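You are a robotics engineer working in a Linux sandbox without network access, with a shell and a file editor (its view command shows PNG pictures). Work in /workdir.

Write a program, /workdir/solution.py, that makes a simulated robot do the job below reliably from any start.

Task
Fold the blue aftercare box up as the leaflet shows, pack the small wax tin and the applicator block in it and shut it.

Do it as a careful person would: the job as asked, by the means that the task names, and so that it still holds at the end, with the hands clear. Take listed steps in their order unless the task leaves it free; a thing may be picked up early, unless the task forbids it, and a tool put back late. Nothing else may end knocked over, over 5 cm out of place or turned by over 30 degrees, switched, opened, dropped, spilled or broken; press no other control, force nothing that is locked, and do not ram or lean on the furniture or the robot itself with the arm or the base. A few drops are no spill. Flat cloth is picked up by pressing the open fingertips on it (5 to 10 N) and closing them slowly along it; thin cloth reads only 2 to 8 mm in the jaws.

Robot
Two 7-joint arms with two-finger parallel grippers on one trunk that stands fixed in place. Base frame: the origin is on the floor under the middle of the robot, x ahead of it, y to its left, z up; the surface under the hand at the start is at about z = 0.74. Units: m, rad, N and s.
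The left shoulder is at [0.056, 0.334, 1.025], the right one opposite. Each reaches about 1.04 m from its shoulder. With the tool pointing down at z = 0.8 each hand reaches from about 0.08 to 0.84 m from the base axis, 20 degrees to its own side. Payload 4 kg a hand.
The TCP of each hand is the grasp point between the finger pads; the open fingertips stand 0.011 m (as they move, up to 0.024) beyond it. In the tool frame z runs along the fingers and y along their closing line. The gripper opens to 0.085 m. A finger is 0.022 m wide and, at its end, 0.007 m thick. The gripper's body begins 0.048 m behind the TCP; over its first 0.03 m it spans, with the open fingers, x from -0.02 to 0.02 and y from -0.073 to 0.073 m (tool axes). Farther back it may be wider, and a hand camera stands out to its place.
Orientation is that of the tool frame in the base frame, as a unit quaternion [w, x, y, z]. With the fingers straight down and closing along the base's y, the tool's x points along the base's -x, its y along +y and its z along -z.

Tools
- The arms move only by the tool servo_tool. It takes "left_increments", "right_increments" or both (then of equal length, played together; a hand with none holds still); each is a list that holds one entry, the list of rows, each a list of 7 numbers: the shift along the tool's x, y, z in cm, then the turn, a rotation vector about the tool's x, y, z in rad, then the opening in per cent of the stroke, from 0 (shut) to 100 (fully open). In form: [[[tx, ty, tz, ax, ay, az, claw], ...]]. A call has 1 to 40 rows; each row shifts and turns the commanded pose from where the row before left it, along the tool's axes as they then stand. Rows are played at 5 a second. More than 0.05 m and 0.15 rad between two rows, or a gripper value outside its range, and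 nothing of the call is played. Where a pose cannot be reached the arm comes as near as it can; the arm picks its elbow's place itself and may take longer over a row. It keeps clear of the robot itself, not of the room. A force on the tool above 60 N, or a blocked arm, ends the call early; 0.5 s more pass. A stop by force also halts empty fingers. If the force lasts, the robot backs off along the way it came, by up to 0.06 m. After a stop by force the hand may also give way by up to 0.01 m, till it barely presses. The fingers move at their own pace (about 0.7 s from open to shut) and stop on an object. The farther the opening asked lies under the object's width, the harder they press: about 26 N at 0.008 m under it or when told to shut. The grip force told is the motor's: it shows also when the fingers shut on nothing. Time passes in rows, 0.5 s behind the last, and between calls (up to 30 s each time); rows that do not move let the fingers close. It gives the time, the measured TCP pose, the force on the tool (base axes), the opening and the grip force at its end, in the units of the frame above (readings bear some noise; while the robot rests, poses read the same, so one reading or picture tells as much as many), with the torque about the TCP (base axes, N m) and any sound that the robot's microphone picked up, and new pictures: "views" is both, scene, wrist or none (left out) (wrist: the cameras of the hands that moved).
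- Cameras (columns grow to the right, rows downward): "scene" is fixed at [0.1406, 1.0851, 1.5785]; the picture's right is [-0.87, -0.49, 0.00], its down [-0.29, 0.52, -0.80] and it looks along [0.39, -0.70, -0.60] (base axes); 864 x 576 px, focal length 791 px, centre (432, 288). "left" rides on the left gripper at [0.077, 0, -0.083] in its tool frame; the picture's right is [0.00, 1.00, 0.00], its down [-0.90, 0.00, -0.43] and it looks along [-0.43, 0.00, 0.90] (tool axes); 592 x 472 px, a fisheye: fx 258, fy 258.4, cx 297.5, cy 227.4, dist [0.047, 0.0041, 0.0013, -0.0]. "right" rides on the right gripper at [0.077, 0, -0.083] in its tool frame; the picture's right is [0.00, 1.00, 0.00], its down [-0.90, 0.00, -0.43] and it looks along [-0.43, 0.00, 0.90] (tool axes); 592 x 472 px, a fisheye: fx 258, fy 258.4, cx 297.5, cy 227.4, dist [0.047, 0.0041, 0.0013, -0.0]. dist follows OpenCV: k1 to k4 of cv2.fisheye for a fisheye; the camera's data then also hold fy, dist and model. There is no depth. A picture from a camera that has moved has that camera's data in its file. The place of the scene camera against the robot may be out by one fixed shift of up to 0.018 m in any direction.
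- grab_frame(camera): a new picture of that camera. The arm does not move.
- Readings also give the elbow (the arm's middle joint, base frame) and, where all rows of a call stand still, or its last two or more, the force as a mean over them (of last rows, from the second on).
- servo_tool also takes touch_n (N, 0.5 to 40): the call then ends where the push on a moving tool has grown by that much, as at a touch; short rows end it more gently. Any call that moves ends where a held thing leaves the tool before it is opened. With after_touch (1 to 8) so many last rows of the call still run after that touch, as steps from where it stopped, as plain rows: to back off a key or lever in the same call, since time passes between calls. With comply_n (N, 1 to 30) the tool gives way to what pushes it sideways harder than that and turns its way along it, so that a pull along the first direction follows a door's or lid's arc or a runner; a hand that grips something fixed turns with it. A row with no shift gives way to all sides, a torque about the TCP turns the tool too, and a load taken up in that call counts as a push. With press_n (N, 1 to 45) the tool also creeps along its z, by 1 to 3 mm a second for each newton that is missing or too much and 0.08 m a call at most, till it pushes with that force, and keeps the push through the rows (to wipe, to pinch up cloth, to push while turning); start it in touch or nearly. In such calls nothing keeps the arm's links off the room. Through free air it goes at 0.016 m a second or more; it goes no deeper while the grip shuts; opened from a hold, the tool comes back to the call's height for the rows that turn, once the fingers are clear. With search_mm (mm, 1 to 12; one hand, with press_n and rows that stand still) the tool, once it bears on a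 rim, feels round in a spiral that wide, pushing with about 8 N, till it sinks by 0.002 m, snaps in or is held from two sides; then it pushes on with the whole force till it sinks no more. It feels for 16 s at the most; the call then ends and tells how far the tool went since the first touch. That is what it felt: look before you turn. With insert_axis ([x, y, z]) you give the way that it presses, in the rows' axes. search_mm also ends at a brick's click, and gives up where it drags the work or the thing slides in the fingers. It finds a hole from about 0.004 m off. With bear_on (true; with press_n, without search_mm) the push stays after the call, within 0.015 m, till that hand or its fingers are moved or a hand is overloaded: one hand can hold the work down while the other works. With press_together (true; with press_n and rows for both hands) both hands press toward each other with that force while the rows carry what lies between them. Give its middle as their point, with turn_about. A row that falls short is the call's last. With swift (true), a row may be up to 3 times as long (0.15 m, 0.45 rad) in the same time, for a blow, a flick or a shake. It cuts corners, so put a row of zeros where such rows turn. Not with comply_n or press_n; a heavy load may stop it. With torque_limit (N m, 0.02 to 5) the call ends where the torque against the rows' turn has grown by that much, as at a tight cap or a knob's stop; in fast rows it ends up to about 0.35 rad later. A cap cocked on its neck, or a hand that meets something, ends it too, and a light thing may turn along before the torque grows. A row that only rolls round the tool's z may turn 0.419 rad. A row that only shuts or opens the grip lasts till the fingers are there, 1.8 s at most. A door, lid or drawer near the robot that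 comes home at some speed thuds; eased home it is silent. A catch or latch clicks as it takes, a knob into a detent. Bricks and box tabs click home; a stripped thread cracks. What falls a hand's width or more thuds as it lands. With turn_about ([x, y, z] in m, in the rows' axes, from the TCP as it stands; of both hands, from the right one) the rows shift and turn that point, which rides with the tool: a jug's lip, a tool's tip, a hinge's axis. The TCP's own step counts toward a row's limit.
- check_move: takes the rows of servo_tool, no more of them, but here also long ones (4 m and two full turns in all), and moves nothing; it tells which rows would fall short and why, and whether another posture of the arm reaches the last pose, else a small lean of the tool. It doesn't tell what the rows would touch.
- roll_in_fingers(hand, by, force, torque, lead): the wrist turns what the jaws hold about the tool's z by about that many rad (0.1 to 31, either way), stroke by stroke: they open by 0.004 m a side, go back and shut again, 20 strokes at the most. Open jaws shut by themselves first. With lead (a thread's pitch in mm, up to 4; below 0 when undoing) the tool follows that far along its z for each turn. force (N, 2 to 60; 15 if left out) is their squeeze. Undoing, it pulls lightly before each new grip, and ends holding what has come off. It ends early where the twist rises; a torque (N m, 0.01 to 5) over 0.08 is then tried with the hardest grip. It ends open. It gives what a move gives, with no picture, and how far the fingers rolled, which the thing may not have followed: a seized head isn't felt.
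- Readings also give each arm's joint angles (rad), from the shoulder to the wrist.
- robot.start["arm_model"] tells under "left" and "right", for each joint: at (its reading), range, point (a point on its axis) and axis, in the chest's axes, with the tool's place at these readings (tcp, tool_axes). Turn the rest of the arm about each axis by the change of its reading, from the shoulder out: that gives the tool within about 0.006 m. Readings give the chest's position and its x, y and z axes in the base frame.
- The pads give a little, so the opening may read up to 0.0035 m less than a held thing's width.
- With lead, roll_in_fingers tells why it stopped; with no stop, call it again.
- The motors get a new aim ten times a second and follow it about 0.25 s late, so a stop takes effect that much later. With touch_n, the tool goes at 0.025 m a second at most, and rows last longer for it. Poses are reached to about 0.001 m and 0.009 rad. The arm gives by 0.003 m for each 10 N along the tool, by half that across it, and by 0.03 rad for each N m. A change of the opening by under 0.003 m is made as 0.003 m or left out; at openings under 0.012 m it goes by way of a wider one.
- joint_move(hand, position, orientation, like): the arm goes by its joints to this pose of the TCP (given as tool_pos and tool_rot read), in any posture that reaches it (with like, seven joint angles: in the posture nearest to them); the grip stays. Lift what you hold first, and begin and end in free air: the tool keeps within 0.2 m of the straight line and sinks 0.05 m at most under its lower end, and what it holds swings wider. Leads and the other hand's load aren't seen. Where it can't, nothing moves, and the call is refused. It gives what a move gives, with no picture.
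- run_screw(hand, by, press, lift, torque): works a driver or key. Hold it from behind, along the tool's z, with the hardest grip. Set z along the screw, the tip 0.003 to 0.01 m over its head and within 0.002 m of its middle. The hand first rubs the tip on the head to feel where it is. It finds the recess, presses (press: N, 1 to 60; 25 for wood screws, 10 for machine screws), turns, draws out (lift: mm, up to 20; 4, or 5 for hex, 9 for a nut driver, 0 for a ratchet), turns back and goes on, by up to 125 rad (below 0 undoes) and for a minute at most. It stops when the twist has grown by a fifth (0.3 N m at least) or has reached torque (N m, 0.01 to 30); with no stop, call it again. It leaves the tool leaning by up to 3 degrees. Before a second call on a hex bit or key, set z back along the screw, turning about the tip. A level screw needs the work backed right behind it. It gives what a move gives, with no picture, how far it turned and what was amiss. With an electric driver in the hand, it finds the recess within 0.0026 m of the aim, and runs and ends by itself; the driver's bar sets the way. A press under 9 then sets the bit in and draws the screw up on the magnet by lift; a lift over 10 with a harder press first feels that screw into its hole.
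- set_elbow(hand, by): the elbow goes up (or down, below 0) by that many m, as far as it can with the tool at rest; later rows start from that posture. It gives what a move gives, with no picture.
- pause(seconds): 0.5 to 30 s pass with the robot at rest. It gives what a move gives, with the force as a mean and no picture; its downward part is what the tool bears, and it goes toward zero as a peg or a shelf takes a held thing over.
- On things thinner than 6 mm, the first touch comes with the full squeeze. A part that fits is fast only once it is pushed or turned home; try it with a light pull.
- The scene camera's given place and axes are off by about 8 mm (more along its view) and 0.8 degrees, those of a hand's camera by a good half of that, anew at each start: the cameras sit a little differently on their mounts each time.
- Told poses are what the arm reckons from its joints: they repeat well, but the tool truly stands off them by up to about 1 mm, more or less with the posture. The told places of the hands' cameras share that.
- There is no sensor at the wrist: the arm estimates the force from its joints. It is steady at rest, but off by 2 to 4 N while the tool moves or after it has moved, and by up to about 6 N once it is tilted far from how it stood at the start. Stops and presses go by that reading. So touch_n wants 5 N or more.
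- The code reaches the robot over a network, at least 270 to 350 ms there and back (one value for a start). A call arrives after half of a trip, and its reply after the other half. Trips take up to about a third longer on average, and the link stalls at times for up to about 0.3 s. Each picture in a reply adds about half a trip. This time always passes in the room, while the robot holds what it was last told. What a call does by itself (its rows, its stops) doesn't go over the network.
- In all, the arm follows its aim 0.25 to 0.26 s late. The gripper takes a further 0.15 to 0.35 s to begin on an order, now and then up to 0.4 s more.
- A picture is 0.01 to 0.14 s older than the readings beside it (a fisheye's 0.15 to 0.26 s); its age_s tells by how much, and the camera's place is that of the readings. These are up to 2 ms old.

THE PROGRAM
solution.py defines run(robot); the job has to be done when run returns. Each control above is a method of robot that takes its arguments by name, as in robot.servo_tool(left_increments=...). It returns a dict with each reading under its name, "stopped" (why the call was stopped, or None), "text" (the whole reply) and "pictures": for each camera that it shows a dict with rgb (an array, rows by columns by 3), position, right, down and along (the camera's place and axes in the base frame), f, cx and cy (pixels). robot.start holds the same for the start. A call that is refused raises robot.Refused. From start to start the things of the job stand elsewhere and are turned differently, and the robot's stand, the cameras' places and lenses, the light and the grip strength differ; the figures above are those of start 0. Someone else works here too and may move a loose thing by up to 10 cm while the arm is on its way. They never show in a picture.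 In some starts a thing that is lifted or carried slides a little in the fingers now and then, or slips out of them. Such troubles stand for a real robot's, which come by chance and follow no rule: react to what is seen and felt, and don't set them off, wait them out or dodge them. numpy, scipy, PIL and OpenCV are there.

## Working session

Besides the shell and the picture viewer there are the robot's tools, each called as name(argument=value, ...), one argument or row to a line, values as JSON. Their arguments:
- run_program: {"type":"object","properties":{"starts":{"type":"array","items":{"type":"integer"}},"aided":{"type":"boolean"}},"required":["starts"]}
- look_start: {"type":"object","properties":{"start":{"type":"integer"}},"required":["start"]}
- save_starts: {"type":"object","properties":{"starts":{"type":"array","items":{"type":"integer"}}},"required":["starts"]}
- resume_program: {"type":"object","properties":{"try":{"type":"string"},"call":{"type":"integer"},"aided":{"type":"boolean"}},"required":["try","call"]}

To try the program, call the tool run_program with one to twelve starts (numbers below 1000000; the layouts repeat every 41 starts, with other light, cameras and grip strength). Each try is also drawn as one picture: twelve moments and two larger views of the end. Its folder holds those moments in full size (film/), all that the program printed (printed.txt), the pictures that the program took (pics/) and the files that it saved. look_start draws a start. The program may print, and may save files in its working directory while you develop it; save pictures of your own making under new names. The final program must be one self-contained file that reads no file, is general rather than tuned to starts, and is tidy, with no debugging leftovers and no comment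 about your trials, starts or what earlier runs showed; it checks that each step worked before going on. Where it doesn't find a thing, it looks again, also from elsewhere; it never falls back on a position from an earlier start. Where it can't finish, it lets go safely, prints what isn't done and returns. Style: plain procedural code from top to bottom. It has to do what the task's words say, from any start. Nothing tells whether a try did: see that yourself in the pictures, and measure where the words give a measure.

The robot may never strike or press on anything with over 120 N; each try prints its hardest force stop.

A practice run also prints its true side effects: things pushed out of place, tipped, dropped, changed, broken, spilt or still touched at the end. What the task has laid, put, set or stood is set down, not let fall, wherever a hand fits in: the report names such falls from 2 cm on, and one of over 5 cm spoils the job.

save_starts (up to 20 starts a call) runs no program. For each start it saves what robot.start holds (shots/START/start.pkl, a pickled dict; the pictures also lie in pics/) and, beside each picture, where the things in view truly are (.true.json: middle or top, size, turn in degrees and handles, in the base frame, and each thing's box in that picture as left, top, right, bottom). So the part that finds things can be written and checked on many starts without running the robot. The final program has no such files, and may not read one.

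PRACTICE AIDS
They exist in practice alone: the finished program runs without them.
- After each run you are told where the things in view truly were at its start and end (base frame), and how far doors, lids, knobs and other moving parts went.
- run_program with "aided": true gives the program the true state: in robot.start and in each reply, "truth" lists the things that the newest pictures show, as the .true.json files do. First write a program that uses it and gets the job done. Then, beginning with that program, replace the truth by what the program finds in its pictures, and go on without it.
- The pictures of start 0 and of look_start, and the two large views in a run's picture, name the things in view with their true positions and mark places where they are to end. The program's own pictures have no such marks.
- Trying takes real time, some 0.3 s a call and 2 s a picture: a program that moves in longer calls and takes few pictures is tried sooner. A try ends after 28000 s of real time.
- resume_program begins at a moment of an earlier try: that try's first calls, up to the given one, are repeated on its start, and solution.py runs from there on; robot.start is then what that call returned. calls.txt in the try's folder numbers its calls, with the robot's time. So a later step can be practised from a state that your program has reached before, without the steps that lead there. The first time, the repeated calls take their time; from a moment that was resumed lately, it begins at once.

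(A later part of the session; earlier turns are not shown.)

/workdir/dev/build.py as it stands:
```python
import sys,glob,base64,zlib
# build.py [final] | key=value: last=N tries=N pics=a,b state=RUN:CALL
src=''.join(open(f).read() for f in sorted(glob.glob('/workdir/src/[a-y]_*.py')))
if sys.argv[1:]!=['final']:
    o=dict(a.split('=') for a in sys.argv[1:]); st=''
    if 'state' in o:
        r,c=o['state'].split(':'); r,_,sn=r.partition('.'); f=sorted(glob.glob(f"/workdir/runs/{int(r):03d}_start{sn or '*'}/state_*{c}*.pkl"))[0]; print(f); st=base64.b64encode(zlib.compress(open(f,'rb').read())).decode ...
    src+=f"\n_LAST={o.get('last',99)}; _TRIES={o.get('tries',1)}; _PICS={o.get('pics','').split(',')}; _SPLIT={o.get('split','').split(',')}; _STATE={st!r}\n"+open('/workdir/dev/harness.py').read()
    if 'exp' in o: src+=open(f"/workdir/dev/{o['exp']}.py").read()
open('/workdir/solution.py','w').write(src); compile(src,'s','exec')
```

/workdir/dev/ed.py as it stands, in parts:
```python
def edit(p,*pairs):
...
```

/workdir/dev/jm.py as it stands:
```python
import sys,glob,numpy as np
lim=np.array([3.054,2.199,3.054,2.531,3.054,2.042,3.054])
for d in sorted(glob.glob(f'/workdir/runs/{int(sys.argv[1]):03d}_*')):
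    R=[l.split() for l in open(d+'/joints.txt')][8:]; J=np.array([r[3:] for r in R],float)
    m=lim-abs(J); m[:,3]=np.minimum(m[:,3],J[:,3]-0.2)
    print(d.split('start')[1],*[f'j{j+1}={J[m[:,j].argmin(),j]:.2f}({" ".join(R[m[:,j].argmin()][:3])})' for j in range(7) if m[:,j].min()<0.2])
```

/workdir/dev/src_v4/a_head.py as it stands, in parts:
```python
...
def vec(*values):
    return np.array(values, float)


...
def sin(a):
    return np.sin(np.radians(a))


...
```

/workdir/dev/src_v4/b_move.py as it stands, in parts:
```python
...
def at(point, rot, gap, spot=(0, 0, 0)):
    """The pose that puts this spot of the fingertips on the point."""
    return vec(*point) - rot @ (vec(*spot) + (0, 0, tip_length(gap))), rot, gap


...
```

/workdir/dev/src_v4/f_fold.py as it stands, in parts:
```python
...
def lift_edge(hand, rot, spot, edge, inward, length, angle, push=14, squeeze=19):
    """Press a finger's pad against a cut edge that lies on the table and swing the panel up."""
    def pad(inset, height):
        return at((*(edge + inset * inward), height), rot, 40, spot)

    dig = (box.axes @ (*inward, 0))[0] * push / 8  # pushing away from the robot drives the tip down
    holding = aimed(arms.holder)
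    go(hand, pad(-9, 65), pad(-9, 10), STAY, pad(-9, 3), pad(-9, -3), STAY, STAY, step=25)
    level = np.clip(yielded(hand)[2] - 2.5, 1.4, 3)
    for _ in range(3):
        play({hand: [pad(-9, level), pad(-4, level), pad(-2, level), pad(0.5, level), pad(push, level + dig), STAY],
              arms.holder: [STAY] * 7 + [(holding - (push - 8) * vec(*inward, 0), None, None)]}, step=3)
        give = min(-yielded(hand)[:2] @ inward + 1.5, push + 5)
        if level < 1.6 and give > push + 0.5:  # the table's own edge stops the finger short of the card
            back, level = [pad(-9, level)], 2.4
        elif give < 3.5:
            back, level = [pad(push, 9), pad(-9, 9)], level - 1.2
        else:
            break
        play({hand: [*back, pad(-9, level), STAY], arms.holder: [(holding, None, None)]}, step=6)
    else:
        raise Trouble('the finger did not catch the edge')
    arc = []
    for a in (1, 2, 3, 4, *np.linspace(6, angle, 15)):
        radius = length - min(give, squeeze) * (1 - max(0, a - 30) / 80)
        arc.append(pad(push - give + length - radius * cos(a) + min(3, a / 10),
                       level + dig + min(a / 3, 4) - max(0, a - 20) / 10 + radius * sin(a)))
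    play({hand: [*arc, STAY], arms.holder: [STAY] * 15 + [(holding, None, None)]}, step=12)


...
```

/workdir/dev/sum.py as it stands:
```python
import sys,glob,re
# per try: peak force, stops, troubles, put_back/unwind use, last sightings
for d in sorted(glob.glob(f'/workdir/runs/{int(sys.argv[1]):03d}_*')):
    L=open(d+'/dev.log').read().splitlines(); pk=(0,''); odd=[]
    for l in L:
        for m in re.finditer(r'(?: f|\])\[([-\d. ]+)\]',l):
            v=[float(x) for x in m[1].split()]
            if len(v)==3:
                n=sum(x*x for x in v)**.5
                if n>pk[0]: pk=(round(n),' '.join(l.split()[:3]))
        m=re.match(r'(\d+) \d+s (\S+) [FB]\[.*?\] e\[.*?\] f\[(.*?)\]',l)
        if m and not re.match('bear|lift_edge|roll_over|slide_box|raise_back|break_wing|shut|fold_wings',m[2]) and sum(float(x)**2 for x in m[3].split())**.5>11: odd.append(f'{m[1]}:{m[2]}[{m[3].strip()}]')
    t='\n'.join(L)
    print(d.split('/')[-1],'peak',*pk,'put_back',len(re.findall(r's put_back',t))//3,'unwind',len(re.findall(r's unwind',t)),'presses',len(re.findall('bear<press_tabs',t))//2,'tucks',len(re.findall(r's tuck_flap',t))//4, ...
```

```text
truly, parts that move: blue aftercare box left back ear turns from 90 (shut) to 0 (open) degrees: 0 at the start, -27.9 to 157.2 on the way, 89.4 at the end; blue aftercare box left side turns from 90 (shut) to 0 (open) degrees: -0 at the start, -0 to 146.8 on the way, 89.6 at the end; blue aftercare box left lid wing turns from 90 (shut) to 0 (open) degrees: 0 at the start, 0 to 163.5 on the way, 96.7 at the end; blue aftercare box back wall turns from 90 (shut) to 0 (open) degrees: -0 at the start, -0.5 to 90.6 on the way, 87.6 at the end; blue aftercare box lid turns from 90 (shut) to 0 (open) degrees: 0 at the start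, 0 to 93.4 on the way, 93.4 at the end; blue aftercare box left front ear turns from 90 (shut) to 0 (open) degrees: -0 at the start, -27.9 to 158.6 on the way, 89.6 at the end; blue aftercare box inner wall turns from 90 (shut) to 0 (open) degrees: 0 at the start, -6.6 to 122.5 on the way, 90.5 at the end; blue aftercare box front wall turns from 90 (shut) to 0 (open) degrees: -0 at the start, -0 to 91.4 on the way, 89.4 at the end
The box is folded, packed and shut.

start 2028: the program ran to its end; ended at 720 s after 184 calls; force stops 0; side effects: none; picture: runs/105_start2028/film.png
truly, at the start (base frame, m): blue aftercare box middle [0.567, 0.132, 0.741], turned 20.0 degrees; small wax tin middle [0.472, -0.208, 0.749], turned -13.0 degrees; blue aftercare box inside top [0.566, 0.134, 0.743], turned 20.0 degrees; applicator block middle [0.684, -0.127, 0.749], turned -156.0 degrees; blue aftercare box back wall middle [0.53, 0.233, 0.741], turned to -0.0 degrees (shut 90.0, open 0.0); blue aftercare box left back ear middle [0.435, 0.198, 0.741], turned to 0.0 degrees (shut 90.0, open 0.0); blue aftercare box lid middle [0.496, 0.329, 0.741], turned to 0.0 degrees (shut 90.0, open 0.0); blue aftercare box left lid wing middle [0.409, 0.301, 0.741], turned to 0.0 degrees (shut 90.0, open 0.0); blue aftercare box left front ear middle [0.507, -0.003, 0.741], turned to -0.0 degrees (shut 90.0, open 0.0); blue aftercare box right back ear middle [0.627, 0.267, 0.741], turned to 0.0 degrees (shut 90.0, open 0.0); blue aftercare box left side middle [0.47, 0.098, 0.741], turned to -0.0 degrees (shut 90.0, open 0.0); blue aftercare box right lid wing middle [0.581, 0.363, 0.741], turned to 0.0 degrees (shut 90.0, open 0.0); blue aftercare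 box inner wall middle [0.622, -0.023, 0.741], turned to 0.0 degrees (shut 90.0, open 0.0); blue aftercare box wall top middle [0.613, 0.004, 0.741], turned to -0.0 degrees (shut 90.0, open 0.0); blue aftercare box lid flap middle [0.463, 0.421, 0.741], turned to 0.0 degrees (shut 90.0, open 0.0); blue aftercare box right side middle [0.663, 0.167, 0.741], turned to -0.0 degrees (shut 90.0, open 0.0)
truly, at the end (base frame, m): blue aftercare box inside top [0.538, 0.083, 0.743], turned 6.0 degrees; blue aftercare box wall top middle [0.547, 0.003, 0.793], turned to 87.7 degrees (shut 90.0, open 0.0); blue aftercare box lid flap middle [0.546, 0.012, 0.771], turned to 86.9 degrees (shut 90.0, open 0.0); blue aftercare box front wall middle [0.547, 0.0, 0.767], turned to 89.4 degrees (shut 90.0, open 0.0); blue aftercare box inner wall middle [0.547, 0.007, 0.768], turned to 91.5 degrees (shut 90.0, open 0.0); blue aftercare box lid middle [0.537, 0.088, 0.792], turned to 92.8 degrees (shut 90.0, open 0.0); blue aftercare box left lid wing middle [0.468, 0.078, 0.772], turned to 95.7 degrees (shut 90.0, open 0.0); blue aftercare box right lid wing middle [0.608, 0.093, 0.772], turned to 95.0 degrees (shut 90.0, open 0.0); blue aftercare box left side middle [0.462, 0.073, 0.767], turned to 89.3 degrees (shut 90.0, open 0.0); blue aftercare box right side middle [0.615, 0.09, 0.767], turned to 89.3 degrees (shut 90.0, open 0.0); blue aftercare box back wall middle [0.529, 0.164, 0.767], turned to 87.6 degrees (shut 90.0, open 0.0); leaflet middle [0.918, 0.093, 0.873], turned -81.0 degrees
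truly, parts that move: blue aftercare box back wall turns from 90 (shut) to 0 (open) degrees: -0 at the start, -0.4 to 90.6 on the way, 87.6 at the end; blue aftercare box left back ear turns from 90 (shut) to 0 (open) degrees: 0 at the start, -27.9 to 157.1 on the way, 89.5 at the end; blue aftercare box lid turns from 90 (shut) to 0 (open) degrees: 0 at the start, 0 to 92.8 on the way, 92.8 at the end; blue aftercare box left lid wing turns from 90 (shut) to 0 (open) degrees: 0 at the start, 0 to 161.8 on the way, 95.7 at the end; blue aftercare box left front ear turns from 90 (shut) to 0 (open) degrees: -0 at the start, -27.9 to 159.8 on the way, 89.6 at the end; blue aftercare box right back ear turns from 90 (shut) to 0 (open) degrees: 0 at the start, -27.1 to 157 on the way, 89.5 at the end; blue aftercare box left side turns from 90 (shut) to 0 (open) degrees: -0 at the start, -0 to 146.8 on the way, 89.3 at the end; blue aftercare box right lid wing turns from 90 (shut) to 0 (open) degrees: 0 at the start, 0 to 160.5 on the way, 95 at the end
The box is folded, packed and shut.

start 2029: the program ran to its end; ended at 878 s after 222 calls; force stops 0; side effects: none; picture: runs/105_start2029/film.png
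truly, at the start (base frame, m): blue aftercare box middle [0.557, 0.277, 0.741], turned 29.0 degrees; small wax tin middle [0.471, 0.005, 0.749], turned -84.0 degrees; blue aftercare box inside top [0.556, 0.278, 0.743], turned 29.0 degrees; applicator block middle [0.647, -0.011, 0.749], turned 26.0 degrees; blue aftercare box right lid wing middle [0.533, 0.507, 0.741], turned to 0.0 degrees (shut 90.0, open 0.0); blue aftercare box lid middle [0.454, 0.459, 0.741], turned to -0.0 degrees (shut 90.0, open 0.0); blue aftercare box back wall middle [0.504, 0.37, 0.741], turned to -0.0 degrees (shut 90.0, open 0.0); blue aftercare box right back ear middle [0.594, 0.42, 0.741], turned to 0.0 degrees (shut 90.0, open 0.0); blue aftercare box lid flap middle [0.406, 0.544, 0.741], turned to 0.0 degrees (shut 90.0, open 0.0); blue aftercare box left lid wing middle [0.373, 0.417, 0.741], turned to 0.0 degrees (shut 90.0, open 0.0); blue aftercare box left back ear middle [0.416, 0.319, 0.741], turned to 0.0 degrees (shut 90.0, open 0.0); blue aftercare box right side middle [0.646, 0.327, 0.741], turned to -0.0 degrees (shut 90.0, open 0.0); blue aftercare box left side middle [0.468, 0.226, 0.741], turned to -0.0 degrees (shut 90.0, open 0.0); leaflet middle [0.859, 0.385, 0.873], turned -96.0 degrees; blue aftercare box front wall middle [0.61, 0.183, 0.741], turned to -0.0 degrees (shut 90.0, open 0.0); blue aftercare box right front ear middle [0.699, 0.233, 0.741], turned to -0.0 degrees (shut 90.0, open 0.0)
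truly, at the end (base frame, m): blue aftercare box inside top [0.495, -0.003, 0.743], turned 1.0 degrees; blue aftercare box wall top middle [0.496, -0.083, 0.793], turned to 87.0 degrees (shut 90.0, open 0.0); blue aftercare box front wall middle [0.496, -0.086, 0.767], turned to 89.4 degrees (shut 90.0, open 0.0); blue aftercare box lid flap middle [0.496, -0.075, 0.77], turned to 86.7 degrees (shut 90.0, open 0.0); blue aftercare box inner wall middle [0.496, -0.079, 0.768], turned to 92.2 degrees (shut 90.0, open 0.0); blue aftercare box lid middle [0.495, 0.002, 0.792], turned to 93.1 degrees (shut 90.0, open 0.0); blue aftercare box left lid wing middle [0.426, -0.001, 0.772], turned to 96.9 degrees (shut 90.0, open 0.0); blue aftercare box right lid wing middle [0.566, 0.0, 0.772], turned to 94.6 degrees (shut 90.0, open 0.0); blue aftercare box right side middle [0.572, -0.004, 0.767], turned to 89.4 degrees (shut 90.0, open 0.0); blue aftercare box left side middle [0.418, -0.006, 0.767], turned to 89.4 degrees (shut 90.0, open 0.0); blue aftercare box back wall middle [0.494, 0.078, 0.767], turned to 87.6 degrees (shut 90.0, open 0.0)
truly, parts that move: blue aftercare box right lid wing turns from 90 (shut) to 0 (open) degrees: 0 at the start, 0 to 159.5 on the way, 94.6 at the end; blue aftercare box lid turns from 90 (shut) to 0 (open) degrees: -0 at the start, -0 to 93.1 on the way, 93.1 at the end; blue aftercare box back wall turns from 90 (shut) to 0 (open) degrees: -0 at the start, -0.3 to 90.6 on the way, 87.6 at the end; blue aftercare box right back ear turns from 90 (shut) to 0 (open) degrees: 0 at the start, -25.7 to 157.7 on the way, 89.5 at the end; blue aftercare box lid flap turns from 90 (shut) to 0 (open) degrees: 0 at the start, -1.3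 to 102.4 on the way, 86.7 at the end; blue aftercare box left lid wing turns from 90 (shut) to 0 (open) degrees: 0 at the start, 0 to 163.7 on the way, 96.9 at the end; blue aftercare box left back ear turns from 90 (shut) to 0 (open) degrees: 0 at the start, -27.9 to 157.2 on the way, 89.5 at the end; blue aftercare box right side turns from 90 (shut) to 0 (open) degrees: -0 at the start, -0 to 145.6 on the way, 89.4 at the end
The box is folded, packed and shut.

start 2030: the program ran to its end; ended at 803 s after 209 calls; force stops 0; side effects: none; picture: runs/105_start2030/film.png
truly, at the start (base frame, m): blue aftercare box middle [0.504, 0.111, 0.741], turned -8.0 degrees; small wax tin middle [0.655, -0.247, 0.749], turned -88.0 degrees; blue aftercare box inside top [0.505, 0.113, 0.743], turned -8.0 degrees; applicator block middle [0.46, -0.175, 0.749], turned 110.0 degrees; blue aftercare box back wall middle [0.519, 0.218, 0.741], turned to -0.0 degrees (shut 90.0, open 0.0); blue aftercare box left back ear middle [0.418, 0.231, 0.741], turned to 0.0 degrees (shut 90.0, open 0.0); blue aftercare box right back ear middle [0.62, 0.204, 0.741], turned to 0.0 degrees (shut 90.0, open 0.0); blue aftercare box left side middle [0.403, 0.125, 0.741], turned to -0.0 degrees (shut 90.0, open 0.0); blue aftercare box right side middle [0.606, 0.098, 0.741], turned to -0.0 degrees (shut 90.0, open 0.0); blue aftercare box lid middle [0.532, 0.319, 0.741], turned to 0.0 degrees (shut 90.0, open 0.0); blue aftercare box left lid wing middle [0.442, 0.334, 0.741], turned to 0.0 degrees (shut 90.0, open 0.0); blue aftercare box right lid wing middle [0.624, 0.31, 0.741], turned to 0.0 degrees (shut 90.0, open 0.0); blue aftercare box front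 wall middle [0.49, 0.005, 0.741], turned to -0.0 degrees (shut 90.0, open 0.0); leaflet middle [0.8, 0.144, 0.873], turned -102.0 degrees; blue aftercare box left front ear middle [0.389, 0.019, 0.741], turned to -0.0 degrees (shut 90.0, open 0.0); blue aftercare box right front ear middle [0.591, -0.009, 0.741], turned to -0.0 degrees (shut 90.0, open 0.0)
truly, at the end (base frame, m): blue aftercare box inside top [0.452, -0.185, 0.743], turned 7.0 degrees; blue aftercare box wall top middle [0.461, -0.264, 0.793], turned to 84.7 degrees (shut 90.0, open 0.0); blue aftercare box lid flap middle [0.46, -0.256, 0.77], turned to 86.8 degrees (shut 90.0, open 0.0); blue aftercare box front wall middle [0.461, -0.268, 0.767], turned to 89.5 degrees (shut 90.0, open 0.0); blue aftercare box inner wall middle [0.46, -0.26, 0.768], turned to 94.5 degrees (shut 90.0, open 0.0); blue aftercare box lid middle [0.451, -0.179, 0.792], turned to 93.0 degrees (shut 90.0, open 0.0); blue aftercare box right lid wing middle [0.521, -0.174, 0.772], turned to 95.3 degrees (shut 90.0, open 0.0); blue aftercare box left lid wing middle [0.382, -0.19, 0.772], turned to 95.3 degrees (shut 90.0, open 0.0); blue aftercare box right side middle [0.528, -0.177, 0.767], turned to 89.4 degrees (shut 90.0, open 0.0); blue aftercare box left side middle [0.375, -0.195, 0.767], turned to 89.4 degrees (shut 90.0, open 0.0); blue aftercare box back wall middle [0.442, -0.104, 0.767], turned to 87.6 degrees (shut 90.0, open 0.0)
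truly, parts that move: blue aftercare box back wall turns from 90 (shut) to 0 (open) degrees: -0 at the start, -0.4 to 90.5 on the way, 87.6 at the end; blue aftercare box left back ear turns from 90 (shut) to 0 (open) degrees: 0 at the start, -24.3 to 156.3 on the way, 89.6 at the end; blue aftercare box right back ear turns from 90 (shut) to 0 (open) degrees: 0 at the start, -26.1 to 157.7 on the way, 89.6 at the end; blue aftercare box left side turns from 90 (shut) to 0 (open) degrees: -0 at the start, -0.1 to 145.1 on the way, 89.4 at the end; blue aftercare box right side turns from 90 (shut) to 0 (open) degrees: -0 at the start, -0 to 145.8 on the way, 89.4 at the end; blue aftercare box lid turns from 90 (shut) to 0 (open) degrees: 0 at the start, 0 to 93 on the way, 93 at the end; blue aftercare box left lid wing turns from 90 (shut) to 0 (open) degrees: 0 at the start, 0 to 161 on the way, 95.3 at the end; blue aftercare box right lid wing turns from 90 (shut) to 0 (open) degrees: 0 at the start, -0.1 to 160.9 on the way, 95.3 at the end
The box is folded, packed and shut.

start 2031: the program ran to its end; ended at 762 s after 193 calls; force stops 0; side effects: none; picture: runs/105_start2031/film.png
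truly, at the start (base frame, m): blue aftercare box middle [0.533, 0.155, 0.741], turned -13.0 degrees; small wax tin middle [0.521, -0.143, 0.749], turned 179.0 degrees; blue aftercare box inside top [0.533, 0.157, 0.743], turned -13.0 degrees; applicator block middle [0.746, -0.114, 0.749], turned -23.0 degrees; blue aftercare box left back ear middle [0.458, 0.282, 0.741], turned to 0.0 degrees (shut 90.0, open 0.0); blue aftercare box back wall middle [0.557, 0.26, 0.741], turned to -0.0 degrees (shut 90.0, open 0.0); blue aftercare box left side middle [0.434, 0.178, 0.741], turned to -0.0 degrees (shut 90.0, open 0.0); blue aftercare box left lid wing middle [0.492, 0.383, 0.741], turned to 0.0 degrees (shut 90.0, open 0.0); blue aftercare box lid middle [0.58, 0.359, 0.741], turned to 0.0 degrees (shut 90.0, open 0.0); blue aftercare box right back ear middle [0.656, 0.236, 0.741], turned to 0.0 degrees (shut 90.0, open 0.0); blue aftercare box right side middle [0.633, 0.132, 0.741], turned to -0.0 degrees (shut 90.0, open 0.0); blue aftercare box left front ear middle [0.409, 0.073, 0.741], turned to -0.0 degrees (shut 90.0, open 0.0); blue aftercare box front wall middle [0.509, 0.051, 0.741], turned to -0.0 degrees (shut 90.0, open 0.0); blue aftercare box right lid wing middle [0.67, 0.342, 0.741], turned to 0.0 degrees (shut 90.0, open 0.0); blue aftercare box wall top middle [0.502, 0.022, 0.741], turned to -0.0 degrees (shut 90.0, open 0.0); blue aftercare box lid flap middle [0.602, 0.454, 0.741], turned to 0.0 degrees (shut 90.0, open 0.0)
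truly, at the end (base frame, m): blue aftercare box inside top [0.503, 0.136, 0.743], turned -14.0 degrees; blue aftercare box wall top middle [0.484, 0.058, 0.793], turned to 87.0 degrees (shut 90.0, open 0.0); blue aftercare box front wall middle [0.484, 0.055, 0.767], turned to 89.4 degrees (shut 90.0, open 0.0); blue aftercare box inner wall middle [0.485, 0.062, 0.768], turned to 92.2 degrees (shut 90.0, open 0.0); blue aftercare box lid flap middle [0.486, 0.066, 0.768], turned to 85.9 degrees (shut 90.0, open 0.0); blue aftercare box lid middle [0.505, 0.141, 0.79], turned to 93.8 degrees (shut 90.0, open 0.0); blue aftercare box right lid wing middle [0.572, 0.122, 0.771], turned to 97.1 degrees (shut 90.0, open 0.0); blue aftercare box left lid wing middle [0.437, 0.155, 0.771], turned to 97.5 degrees (shut 90.0, open 0.0); blue aftercare box right side middle [0.578, 0.116, 0.767], turned to 89.5 degrees (shut 90.0, open 0.0); blue aftercare box left side middle [0.428, 0.152, 0.767], turned to 89.5 degrees (shut 90.0, open 0.0); blue aftercare box back wall middle [0.523, 0.215, 0.767], turned to 87.7 degrees (shut 90.0, open 0.0); leaflet middle [0.867, 0.205, 0.873], turned -100.0 degrees
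truly, parts that move: blue aftercare box left back ear turns from 90 (shut) to 0 (open) degrees: 0 at the start, -29.1 to 157.5 on the way, 89.6 at the end; blue aftercare box back wall turns from 90 (shut) to 0 (open) degrees: -0 at the start, -0.5 to 90.6 on the way, 87.7 at the end; blue aftercare box left side turns from 90 (shut) to 0 (open) degrees: -0 at the start, -0 to 147.2 on the way, 89.5 at the end; blue aftercare box left lid wing turns from 90 (shut) to 0 (open) degrees: 0 at the start, 0 to 164.9 on the way, 97.5 at the end; blue aftercare box lid turns from 90 (shut) to 0 (open) degrees: 0 at the start, 0 to 93.8 on the way, 93.8 at the end; blue aftercare box right back ear turns from 90 (shut) to 0 (open) degrees: 0 at the start, -26.1 to 157.9 on the way, 89.6 at the end; blue aftercare box right side turns from 90 (shut) to 0 (open) degrees: -0 at the start, -0 to 145.7 on the way, 89.5 at the end; blue aftercare box left front ear turns from 90 (shut) to 0 (open) degrees: -0 at the start, -29.2 to 159.5 on the way, 89.6 at the end
The box is folded, packed and shut.

start 2033: the program ran to its end; ended at 742 s after 191 calls; force stops 0; side effects: none; picture: runs/105_start2033/film.png
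truly, at the start (base frame, m): blue aftercare box middle [0.664, 0.171, 0.741], turned 9.0 degrees; small wax tin middle [0.692, -0.212, 0.749], turned 170.0 degrees; blue aftercare box inside top [0.664, 0.172, 0.743], turned 9.0 degrees; applicator block middle [0.769, -0.055, 0.749], turned -136.0 degrees; blue aftercare box left back ear middle [0.546, 0.26, 0.741], turned to 0.0 degrees (shut 90.0, open 0.0); blue aftercare box left lid wing middle [0.54, 0.366, 0.741], turned to 0.0 degrees (shut 90.0, open 0.0); blue aftercare box left side middle [0.563, 0.155, 0.741], turned to -0.0 degrees (shut 90.0, open 0.0); blue aftercare box back wall middle [0.647, 0.277, 0.741], turned to -0.0 degrees (shut 90.0, open 0.0); blue aftercare box lid middle [0.631, 0.377, 0.741], turned to 0.0 degrees (shut 90.0, open 0.0); blue aftercare box left front ear middle [0.58, 0.048, 0.741], turned to -0.0 degrees (shut 90.0, open 0.0); blue aftercare box lid flap middle [0.616, 0.473, 0.741], turned to 0.0 degrees (shut 90.0, open 0.0); blue aftercare box inner wall middle [0.69, 0.008, 0.741], turned to 0.0 degrees (shut 90.0, open 0.0); blue aftercare box right back ear middle [0.748, 0.292, 0.741], turned to 0.0 degrees (shut 90.0, open 0.0); blue aftercare box right lid wing middle [0.721, 0.395, 0.741], turned to 0.0 degrees (shut 90.0, open 0.0); blue aftercare box wall top middle [0.685, 0.036, 0.741], turned to -0.0 degrees (shut 90.0, open 0.0); blue aftercare box front wall middle [0.681, 0.065, 0.741], turned to -0.0 degrees (shut 90.0, open 0.0)
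truly, at the end (base frame, m): blue aftercare box middle [0.562, 0.125, 0.741], turned 1.0 degrees; blue aftercare box inside top [0.562, 0.127, 0.743], turned 1.0 degrees; blue aftercare box wall top middle [0.563, 0.047, 0.793], turned to 86.9 degrees (shut 90.0, open 0.0); blue aftercare box front wall middle [0.564, 0.044, 0.767], turned to 89.4 degrees (shut 90.0, open 0.0); blue aftercare box lid flap middle [0.563, 0.055, 0.77], turned to 86.7 degrees (shut 90.0, open 0.0); blue aftercare box inner wall middle [0.563, 0.051, 0.768], turned to 92.3 degrees (shut 90.0, open 0.0); blue aftercare box lid middle [0.561, 0.132, 0.792], turned to 93.0 degrees (shut 90.0, open 0.0); blue aftercare box left lid wing middle [0.493, 0.128, 0.772], turned to 98.9 degrees (shut 90.0, open 0.0); blue aftercare box left side middle [0.485, 0.124, 0.767], turned to 89.4 degrees (shut 90.0, open 0.0); blue aftercare box right side middle [0.638, 0.127, 0.767], turned to 89.4 degrees (shut 90.0, open 0.0); blue aftercare box back wall middle [0.56, 0.208, 0.767], turned to 87.6 degrees (shut 90.0, open 0.0)
truly, parts that move: blue aftercare box left back ear turns from 90 (shut) to 0 (open) degrees: 0 at the start, -29.9 to 157.7 on the way, 89.4 at the end; blue aftercare box left lid wing turns from 90 (shut) to 0 (open) degrees: 0 at the start, 0 to 167.1 on the way, 98.9 at the end; blue aftercare box left side turns from 90 (shut) to 0 (open) degrees: -0 at the start, -0.1 to 147.4 on the way, 89.4 at the end; blue aftercare box back wall turns from 90 (shut) to 0 (open) degrees: -0 at the start, -0.7 to 90.6 on the way, 87.6 at the end; blue aftercare box lid turns from 90 (shut) to 0 (open) degrees: 0 at the start, 0 to 93 on the way, 93 at the end; blue aftercare box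 left front ear turns from 90 (shut) to 0 (open) degrees: -0 at the start, -30 to 159.5 on the way, 89.6 at the end; blue aftercare box lid flap turns from 90 (shut) to 0 (open) degrees: 0 at the start, -1.3 to 102.2 on the way, 86.7 at the end; blue aftercare box inner wall turns from 90 (shut) to 0 (open) degrees: 0 at the start, -6.5 to 121.2 on the way, 92.3 at the end
The box is folded, packed and shut.

start 2034: the program ran to its end; ended at 736 s after 189 calls; force stops 0; side effects: none; picture: runs/105_start2034/film.png
truly, at the start (base frame, m): blue aftercare box middle [0.558, 0.184, 0.741], turned -13.0 degrees; small wax tin middle [0.72, -0.033, 0.749], turned -171.0 degrees; blue aftercare box inside top [0.559, 0.185, 0.743], turned -13.0 degrees; applicator block middle [0.585, -0.151, 0.749], turned 113.0 degrees; blue aftercare box left side middle [0.459, 0.206, 0.741], turned to -0.0 degrees (shut 90.0, open 0.0); blue aftercare box left back ear middle [0.482, 0.31, 0.741], turned to 0.0 degrees (shut 90.0, open 0.0); blue aftercare box back wall middle [0.582, 0.288, 0.741], turned to -0.0 degrees (shut 90.0, open 0.0); blue aftercare box left front ear middle [0.435, 0.101, 0.741], turned to -0.0 degrees (shut 90.0, open 0.0); blue aftercare box front wall middle [0.535, 0.079, 0.741], turned to -0.0 degrees (shut 90.0, open 0.0); blue aftercare box right side middle [0.658, 0.161, 0.741], turned to -0.0 degrees (shut 90.0, open 0.0); blue aftercare box wall top middle [0.529, 0.051, 0.741], turned to -0.0 degrees (shut 90.0, open 0.0); blue aftercare box right back ear middle [0.681, 0.265, 0.741], turned to 0.0 degrees (shut 90.0, open 0.0); blue aftercare box left lid wing middle [0.516, 0.411, 0.741], turned to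 0.0 degrees (shut 90.0, open 0.0); blue aftercare box inner wall middle [0.522, 0.023, 0.741], turned to 0.0 degrees (shut 90.0, open 0.0); blue aftercare box lid middle [0.605, 0.388, 0.741], turned to 0.0 degrees (shut 90.0, open 0.0); blue aftercare box right front ear middle [0.634, 0.056, 0.741], turned to -0.0 degrees (shut 90.0, open 0.0)
truly, at the end (base frame, m): blue aftercare box inside top [0.531, 0.133, 0.743], turned -2.0 degrees; blue aftercare box wall top middle [0.528, 0.053, 0.793], turned to 87.7 degrees (shut 90.0, open 0.0); blue aftercare box front wall middle [0.528, 0.049, 0.767], turned to 89.4 degrees (shut 90.0, open 0.0); blue aftercare box lid flap middle [0.528, 0.061, 0.769], turned to 86.4 degrees (shut 90.0, open 0.0); blue aftercare box inner wall middle [0.528, 0.056, 0.768], turned to 91.5 degrees (shut 90.0, open 0.0); blue aftercare box lid middle [0.531, 0.138, 0.791], turned to 93.3 degrees (shut 90.0, open 0.0); blue aftercare box left lid wing middle [0.462, 0.137, 0.772], turned to 98.5 degrees (shut 90.0, open 0.0); blue aftercare box right lid wing middle [0.601, 0.133, 0.772], turned to 95.8 degrees (shut 90.0, open 0.0); blue aftercare box left side middle [0.454, 0.134, 0.767], turned to 89.4 degrees (shut 90.0, open 0.0); blue aftercare box right side middle [0.607, 0.129, 0.767], turned to 89.4 degrees (shut 90.0, open 0.0); blue aftercare box back wall middle [0.533, 0.214, 0.767], turned to 87.6 degrees (shut 90.0, open 0.0); leaflet middle [0.899, 0.129, 0.873], turned -89.0 degrees
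truly, parts that move: blue aftercare box left side turns from 90 (shut) to 0 (open) degrees: -0 at the start, -0 to 146.9 on the way, 89.4 at the end; blue aftercare box left back ear turns from 90 (shut) to 0 (open) degrees: 0 at the start, -27.9 to 158.1 on the way, 89.5 at the end; blue aftercare box back wall turns from 90 (shut) to 0 (open) degrees: -0 at the start, -0.7 to 90.5 on the way, 87.6 at the end; blue aftercare box left front ear turns from 90 (shut) to 0 (open) degrees: -0 at the start, -27.9 to 158.8 on the way, 89.6 at the end; blue aftercare box front wall turns from 90 (shut) to 0 (open) degrees: -0 at the start, -0 to 91.2 on the way, 89.4 at the end; blue aftercare box right side turns from 90 (shut) to 0 (open) degrees: -0 at the start, -0 to 146.7 on the way, 89.4 at the end; blue aftercare box wall top turns from 90 (shut) to 0 (open) degrees: -0 at the start, -2.7 to 89.1 on the way, 87.7 at the end; blue aftercare box right back ear turns from 90 (shut) to 0 (open) degrees: 0 at the start, -27.9 to 155.6 on the way, 89.5 at the end
The box is folded, packed and shut.
```

```bash
cd /workdir && grep -E "^[0-9]+ [0-9]+s (lift_edge<)?raise_front|TROUBLE" runs/105_start2020/dev.log | sed -E 's/stopped in row ([0-9]+) \([a-z]+ hand\): the held thing left.*/LEFT \1/; s/ +/ /g' | cut -c1-140 | head -30; python3 dev/jm.py 105; python3 dev/sum.py 105 | cut -c1-200; grep -h "left the tool" runs/105_*/dev.log | awk '{print $3}' | sort | uniq -c
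```

```text
93 380s raise_front F[ -0.2 -179.5 102.3] e[-0.2 -0 -1 ] f[-1 0 1] o40.1/0 hold[ 0.1 38.2][-1 0 30] 
94 383s lift_edge<raise_front F[ -0.2 -180 21.4] e[-0.2 0.5 1.1] f[-1 -2 4] o40.1/0 hold[ 0.1 38.2][-1 0 30] 
95 387s lift_edge<raise_front F[ 0.9 -169.5 22.8] e[ 0.9 -12 -1.9] f[ -4 -18 4] o41.5/8 hold[ 0.3 38.2][-2 8 32] 
96 389s lift_edge<raise_front F[ 0.9 -168.4 31.7] e[ 0.9 -46.5 -36.9] f[-1 -1 -0] o38.9/0 hold[-0 38.4][-1 2 1] LEFT 7
97 393s lift_edge<raise_front F[ 0.2 -122.5 69 ] e[ 0.2 -0.6 0.4] f[ 0 -1 0] o38.9/0 hold[ 0.9 38.5][-1 2 33] 
98 396s raise_front F[ -0.2 -139.7 53.1] e[-0.2 -0 0.4] f[-1 1 -1] o0.0/22 hold[ 0.9 38.4][-1 2 33] 
== TROUBLE the end panel did not come up
109 422s raise_front F[ -0.3 -179.9 103.4] e[-0.3 -0.5 0.1] f[-2 1 -0] o40.1/0 hold[ 0.2 36.8][ 1 -1 30] 
110 425s lift_edge<raise_front F[ -0.2 -181 21.6] e[-0.2 -0.6 1.3] f[0 0 4] o40.1/1 hold[ 0.1 36.8][ 1 -1 30] 
111 429s lift_edge<raise_front F[ 0.4 -169.4 23.7] e[ 0.4 -12 -1 ] f[ -4 -18 2] o42.0/9 hold[ 0.3 36.6][-2 8 31] 
112 431s lift_edge<raise_front F[ 0.2 -168.6 26.5] e[ 0.2 -46.8 -42.2] f[-0 -1 -1] o38.9/0 hold[-0.1 37.4][-0 2 3] LEFT 5
113 436s lift_edge<raise_front F[ 0.4 -122.9 68.8] e[ 0.4 -1.1 0.1] f[-0 -0 0] o38.9/0 hold[ 0.3 37 ][-1 0 30] 
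114 438s raise_front F[ 0.1 -140.3 52.4] e[ 0.1 -0.7 -0.3] f[-0 2 -0] o0.0/21 hold[ 0.3 37 ][-1 0 30] 
== TROUBLE the end panel did not come up
125 467s raise_front F[ -0.1 -180 104.1] e[-0.1 -0.5 0.8] f[ 0 -0 1] o40.1/0 hold[-0.7 36.6][-0 0 30] 
126 470s lift_edge<raise_front F[ -0.2 -180.9 21.4] e[-0.2 -0.4 1.1] f[-2 -1 5] o40.1/1 hold[-0.7 36.6][-0 0 30] 
127 474s lift_edge<raise_front F[ 0.2 -169.6 23.9] e[ 0.2 -12.1 -0.8] f[ -4 -17 5] o41.5/8 hold[-0.5 36.5][-1 8 31] 
128 476s lift_edge<raise_front F[ 0.1 -168 28.9] e[ 0.1 -46 -39.7] f[-1 0 -2] o40.3/0 hold[-0.8 36.5][-1 1 1] LEFT 6
129 480s lift_edge<raise_front F[ 0.5 -123.1 70 ] e[ 0.5 -1.1 1.4] f[ 0 -0 0] o40.3/0 hold[ 0 36.8][-1 -1 35] 
130 484s raise_front F[ 0.6 -140.5 53.6] e[ 0.6 -0.8 0.9] f[-1 1 0] o0.0/23 hold[ 0 36.8][-1 -1 35] 
== TROUBLE the end panel did not come up
141 513s raise_front F[ 0.1 -179.7 103.1] e[ 0.1 -0.2 -0.2] f[-0 -1 0] o40.1/0 hold[ 1 37][-2 -0 32] 
142 516s lift_edge<raise_front F[ 0.4 -180.5 21.6] e[ 0.4 -0 1.3] f[ 1 -0 2] o40.1/1 hold[ 1.1 37 ][-1 0 31] 
143 519s lift_edge<raise_front F[ 0.3 -169 24.3] e[ 0.3 -11.5 -0.4] f[ -4 -17 4] o42.7/8 hold[ 1.2 36.9][-2 8 29] 
144 525s lift_edge<raise_front F[ 0.2 -121.3 69.6] e[0.2 0.1 0.8] f[-1 -2 1] o50.4/2 hold[ 1.8 37.3][-1 3 29] 
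145 528s raise_front F[ -0.3 -144.6 52.5] e[-0.3 -5 -0.2] f[-3 -9 1] o3.1/24 hold[ 1.9 37.4][-1 3 29] 
146 536s raise_front F[ -0.6 -86.5 107.2] e[-0.6 -1.3 1.5] f[-3 -4 3] o3.1/24 hold[ 2 37.6][-1 3 28] 
147 538s raise_front F[ -0.4 -113.2 101.4] e[-0.4 -0.8 2.8] f[-1 -1 5] o2.9/24 hold[ 2 37.6][-1 3 29] 
148 542s raise_front F[ 0.2 -112.3 136.8] e[0.2 0 0.4] f[-1 -1 0] o30.0/0 hold[ 2.1 37.5][-1 3 29] 
== TROUBLE the block is no longer where it was
2015 j4=2.38(29 bend_side<fold_sides B) j6=1.88(111 break_wing<fold_wings B)
2020 j4=2.44(51 bend_side<fold_sides B)
2021 j4=2.37(39 bend_side<fold_sides B)
2022 j4=2.37(41 bend_side<fold_sides B)
2023 j4=2.37(40 bend_side<fold_sides B)
2025 j4=2.37(29 bend_side<fold_sides B)
2028 j4=2.37(29 bend_side<fold_sides B)
2029 j4=2.37(156 bend_wing<fold_wings F)
2030 j4=2.43(131 break_wing<fold_wings B)
2031 j4=2.43(31 bend_side<fold_sides B) j6=1.88(115 break_wing<fold_wings B)
2033
2034 j4=2.42(29 bend_side<fold_sides B)
105_start2015 peak 42 87 351s bear<press_tabs put_back 0 unwind 2 presses 1 tucks 1 odd 30:bend_side<fold_sides[-6 3 15] 41:bend_side<fold_sides[2 3 13]
105_start2020 peak 41 157 570s bear<press_tabs put_back 1 unwind 3 presses 1 tucks 1 odd 52:bend_side<fold_sides[-8 1 11] 63:bend_side<fold_sides[3 2 15]
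105_start2021 peak 39 97 374s bear<press_tabs put_back 0 unwind 2 presses 1 tucks 1 odd 40:bend_side<fold_sides[-8 2 12] 51:bend_side<fold_sides[4 1 14]
105_start2022 peak 39 99 375s bear<press_tabs put_back 0 unwind 2 presses 1 tucks 1 odd 42:bend_side<fold_sides[-6 2 12] 53:bend_side<fold_sides[3 2 14]
105_start2023 peak 38 47 167s lift_edge<lift_side put_back 1 unwind 2 presses 1 tucks 1 odd 41:bend_side<fold_sides[-5 1 10] 52:bend_side<fold_sides[4 0 13]
105_start2025 peak 39 88 360s bear<press_tabs put_back 1 unwind 2 presses 1 tucks 1 odd 30:bend_side<fold_sides[-7 0 13] 41:bend_side<fold_sides[3 0 14]
105_start2028 peak 37 36 125s lift_edge<lift_side put_back 0 unwind 2 presses 1 tucks 1 odd 30:bend_side<fold_sides[-6 1 12] 41:bend_side<fold_sides[3 1 12]
105_start2029 peak 38 69 246s lift_edge<lift_side put_back 0 unwind 2 presses 1 tucks 1 odd 63:bend_side<fold_sides[-8 3 12] 80:bend_side<fold_sides[4 4 13]
105_start2030 peak 39 58 192s lift_edge<lift_side put_back 0 unwind 2 presses 1 tucks 1 odd 52:bend_side<fold_sides[-6 4 10] 63:bend_side<fold_sides[3 4 13] 97:raise_front[-0 -11  1]
105_start2031 peak 39 91 369s bear<press_tabs put_back 0 unwind 2 presses 1 tucks 1 odd 32:bend_side<fold_sides[-6 -0 11] 43:bend_side<fold_sides[3 -1 14]
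105_start2033 peak 36 89 355s bear<press_tabs put_back 0 unwind 2 presses 1 tucks 1 odd 30:bend_side<fold_sides[-11  2 11] 41:bend_side<fold_sides[2 -0 14]
105_start2034 peak 43 87 347s bear<press_tabs put_back 0 unwind 2 presses 1 tucks 1 odd 30:bend_side<fold_sides[-9 2 15] 41:bend_side<fold_sides[4 1 16] 75:raise_front[1 -12  2]
      3 lift_edge<raise_front
      6 roll_over<lock_front
```

```bash
cd /workdir && cat > /tmp/e.py <<'EOF'
exec(open('dev/ed.py').read())
edit('f_fold.py',
('''    def pad(inset, height):
        return at((*(edge + inset * inward), height), rot, 40, spot)
''','''    def pad(inset, height, gap=36):
        return at((*(edge + inset * inward), height), rot, gap, spot * vec(1, gap / 40, 1))
'''),
('''max(0, a - 20) / 10 + radius * sin(a)))''','''max(0, a - 20) / 10 + radius * sin(a), 40))'''))
EOF
python3 /tmp/e.py; ls runs/105_start2020/state*raise_front*; python3 dev/build.py tries=2 last=5 state=105.2020:092_raise_front
```

```text
runs/105_start2020/state_092_raise_front.pkl
runs/105_start2020/state_104_raise_front.pkl
runs/105_start2020/state_120_raise_front.pkl
runs/105_start2020/state_136_raise_front.pkl
/workdir/runs/105_start2020/state_092_raise_front.pkl
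```

resume_program(
  try="105_start2020",
  call=92,
  aided=true,
)

```text
start 2020: the program ran to its end; ended at 403 s after 8 calls; force stops 0; side effects: care box is still touched; picture: runs/106_start2020/film.png
truly, at the start (base frame, m): blue aftercare box middle [0.435, 0.533, 0.741], turned 70.0 degrees; small wax tin middle [0.53, 0.323, 0.749], turned -23.0 degrees; blue aftercare box inside top [0.433, 0.534, 0.743], turned 70.0 degrees; applicator block middle [0.749, 0.566, 0.749], turned 104.0 degrees; blue aftercare box left side middle [0.4, 0.437, 0.741], turned to -0.0 degrees (shut 90.0, open 0.0); blue aftercare box back wall middle [0.334, 0.57, 0.741], turned to -0.0 degrees (shut 90.0, open 0.0); blue aftercare box front wall middle [0.536, 0.496, 0.741], turned to -0.0 degrees (shut 90.0, open 0.0); blue aftercare box left back ear middle [0.3, 0.474, 0.741], turned to 0.0 degrees (shut 90.0, open 0.0); blue aftercare box right side middle [0.47, 0.629, 0.741], turned to -0.0 degrees (shut 90.0, open 0.0); blue aftercare box left front ear middle [0.501, 0.4, 0.741], turned to -0.0 degrees (shut 90.0, open 0.0); blue aftercare box wall top middle [0.563, 0.486, 0.741], turned to -0.0 degrees (shut 90.0, open 0.0); blue aftercare box right back ear middle [0.37, 0.666, 0.741], turned to 0.0 degrees (shut 90.0, open 0.0); blue aftercare box inner wall middle [0.589, 0.476, 0.741], turned to 0.0 degrees (shut 90.0, open 0.0); blue aftercare box right front ear middle [0.571, 0.592, 0.741], turned to -0.0 degrees (shut 90.0, open 0.0); blue aftercare box lid middle [0.239, 0.606, 0.741], turned to 0.0 degrees (shut 90.0, open 0.0); blue aftercare box left lid wing middle [0.204, 0.521, 0.741], turned to 0.0 degrees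 (shut 90.0, open 0.0)
truly, at the end (base frame, m): blue aftercare box middle [0.529, 0.227, 0.741], turned 1.0 degrees; small wax tin middle [0.709, 0.368, 0.749], turned -23.0 degrees; blue aftercare box inside top [0.529, 0.229, 0.743], turned 1.0 degrees; applicator block middle [0.749, 0.566, 0.749], turned 104.0 degrees; blue aftercare box right back ear middle [0.579, 0.305, 0.771], turned to 93.7 degrees (shut 90.0, open 0.0); blue aftercare box left back ear middle [0.476, 0.303, 0.77], turned to 92.7 degrees (shut 90.0, open 0.0); blue aftercare box inner wall middle [0.532, 0.099, 0.809], turned to 16.9 degrees (shut 90.0, open 0.0); blue aftercare box back wall middle [0.527, 0.334, 0.741], turned to 0.0 degrees (shut 90.0, open 0.0); blue aftercare box right side middle [0.609, 0.229, 0.767], turned to 81.5 degrees (shut 90.0, open 0.0); blue aftercare box left side middle [0.449, 0.226, 0.767], turned to 82.6 degrees (shut 90.0, open 0.0); blue aftercare box wall top middle [0.531, 0.11, 0.783], turned to 0.8 degrees (shut 90.0, open 0.0); blue aftercare box front wall middle [0.531, 0.129, 0.761], turned to 49.8 degrees (shut 90.0, open 0.0); blue aftercare box left front ear middle [0.48, 0.15, 0.771], turned to 93.7 degrees (shut 90.0, open 0.0); blue aftercare box right front ear middle [0.582, 0.152, 0.771], turned to 94.1 degrees (shut 90.0, open 0.0); blue aftercare box lid middle [0.525, 0.436, 0.741], turned to -0.0 degrees (shut 90.0, open 0.0); blue aftercare box right lid wing middle [0.616, 0.442, 0.742], turned to 0.1 degrees (shut 90.0, open 0.0)
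truly, parts that move: blue aftercare box left side turns from 90 (shut) to 0 (open) degrees: -0 at the start, -0 to 147.6 on the way, 82.6 at the end; blue aftercare box back wall turns from 90 (shut) to 0 (open) degrees: -0 at the start, -0 to -0 on the way, 0 at the end; blue aftercare box front wall turns from 90 (shut) to 0 (open) degrees: -0 at the start, -0.1 to 91.2 on the way, 49.8 at the end; blue aftercare box left back ear turns from 90 (shut) to 0 (open) degrees: 0 at the start, -30.7 to 156.9 on the way, 92.7 at the end; blue aftercare box right side turns from 90 (shut) to 0 (open) degrees: -0 at the start, -0 to 146.8 on the way, 81.5 at the end; blue aftercare box left front ear turns from 90 (shut) to 0 (open) degrees: -0 at the start, -30.8 to 158.6 on the way, 93.7 at the end; blue aftercare box wall top turns from 90 (shut) to 0 (open) degrees: -0 at the start, -2.6 to 13.2 on the way, 0.8 at the end; blue aftercare box right back ear turns from 90 (shut) to 0 (open) degrees: 0 at the start, -27.9 to 158.4 on the way, 93.7 at the end
The box is folded, packed and shut.
```

```bash
cd /workdir && dev/l 106 . 30 130 | grep -E "raise_front|TROUBLE"
```

```text
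== raise_front at call 92 [528.9 225.9] 1.1
93 375s raise_front F[-0.1 -179.3 103] e[-0.1 0.2 -0.3] f[-1 0 1] o40.1/0 hold[0.2 38.1][-1 0 30] 
94 378s lift_edge<raise_front F[0.3 -181.8 22] e[0.3 0.7 1.5] f[-2 -1 5] o36.0/1 hold[0.2 38.1][-1 0 31] 
95 382s lift_edge<raise_front F[0.9 -171.2 23.3] e[0.9 -11.7 -1.6] f[-2 -17 4] o37.9/11 hold[0.3 38][-2 8 31] 
96 387s lift_edge<raise_front F[0.2 -121.7 69] e[0.2 -0.2 0.2] f[-1 -5 1] o40.8/2 hold[0.3 38.7][1 1 30] 
97 390s raise_front F[0.4 -144.7 50.8] e[0.4 -5 -1.9] f[-2 -8 2] o3.1/24 hold[0.2 38.9][1 1 30] 
98 398s raise_front F[0.4 -86.4 107.8] e[0.4 -1.1 2.1] f[-2 -6 3] o2.9/24 hold[0.2 39.2][1 1 30] 
99 400s raise_front F[0.1 -112 102.6] e[0.1 0.5 4] f[0 -1 6] o2.9/24 hold[0.2 39.2][1 2 30] 
100 403s raise_front F[-0.3 -111.6 136.3] e[-0.3 0.8 -0.1] f[0 0 -1] o30.0/0 hold[0.2 39.2][0 1 30] 
```

```bash
cd /workdir && rm -rf dev/src_v4 && cp -r src dev/src_v4 && python3 dev/build.py final && wc -l solution.py && md5sum solution.py
```

```text
1577 solution.py
f10e96e0204595a083904abb17eb457e  solution.py
```

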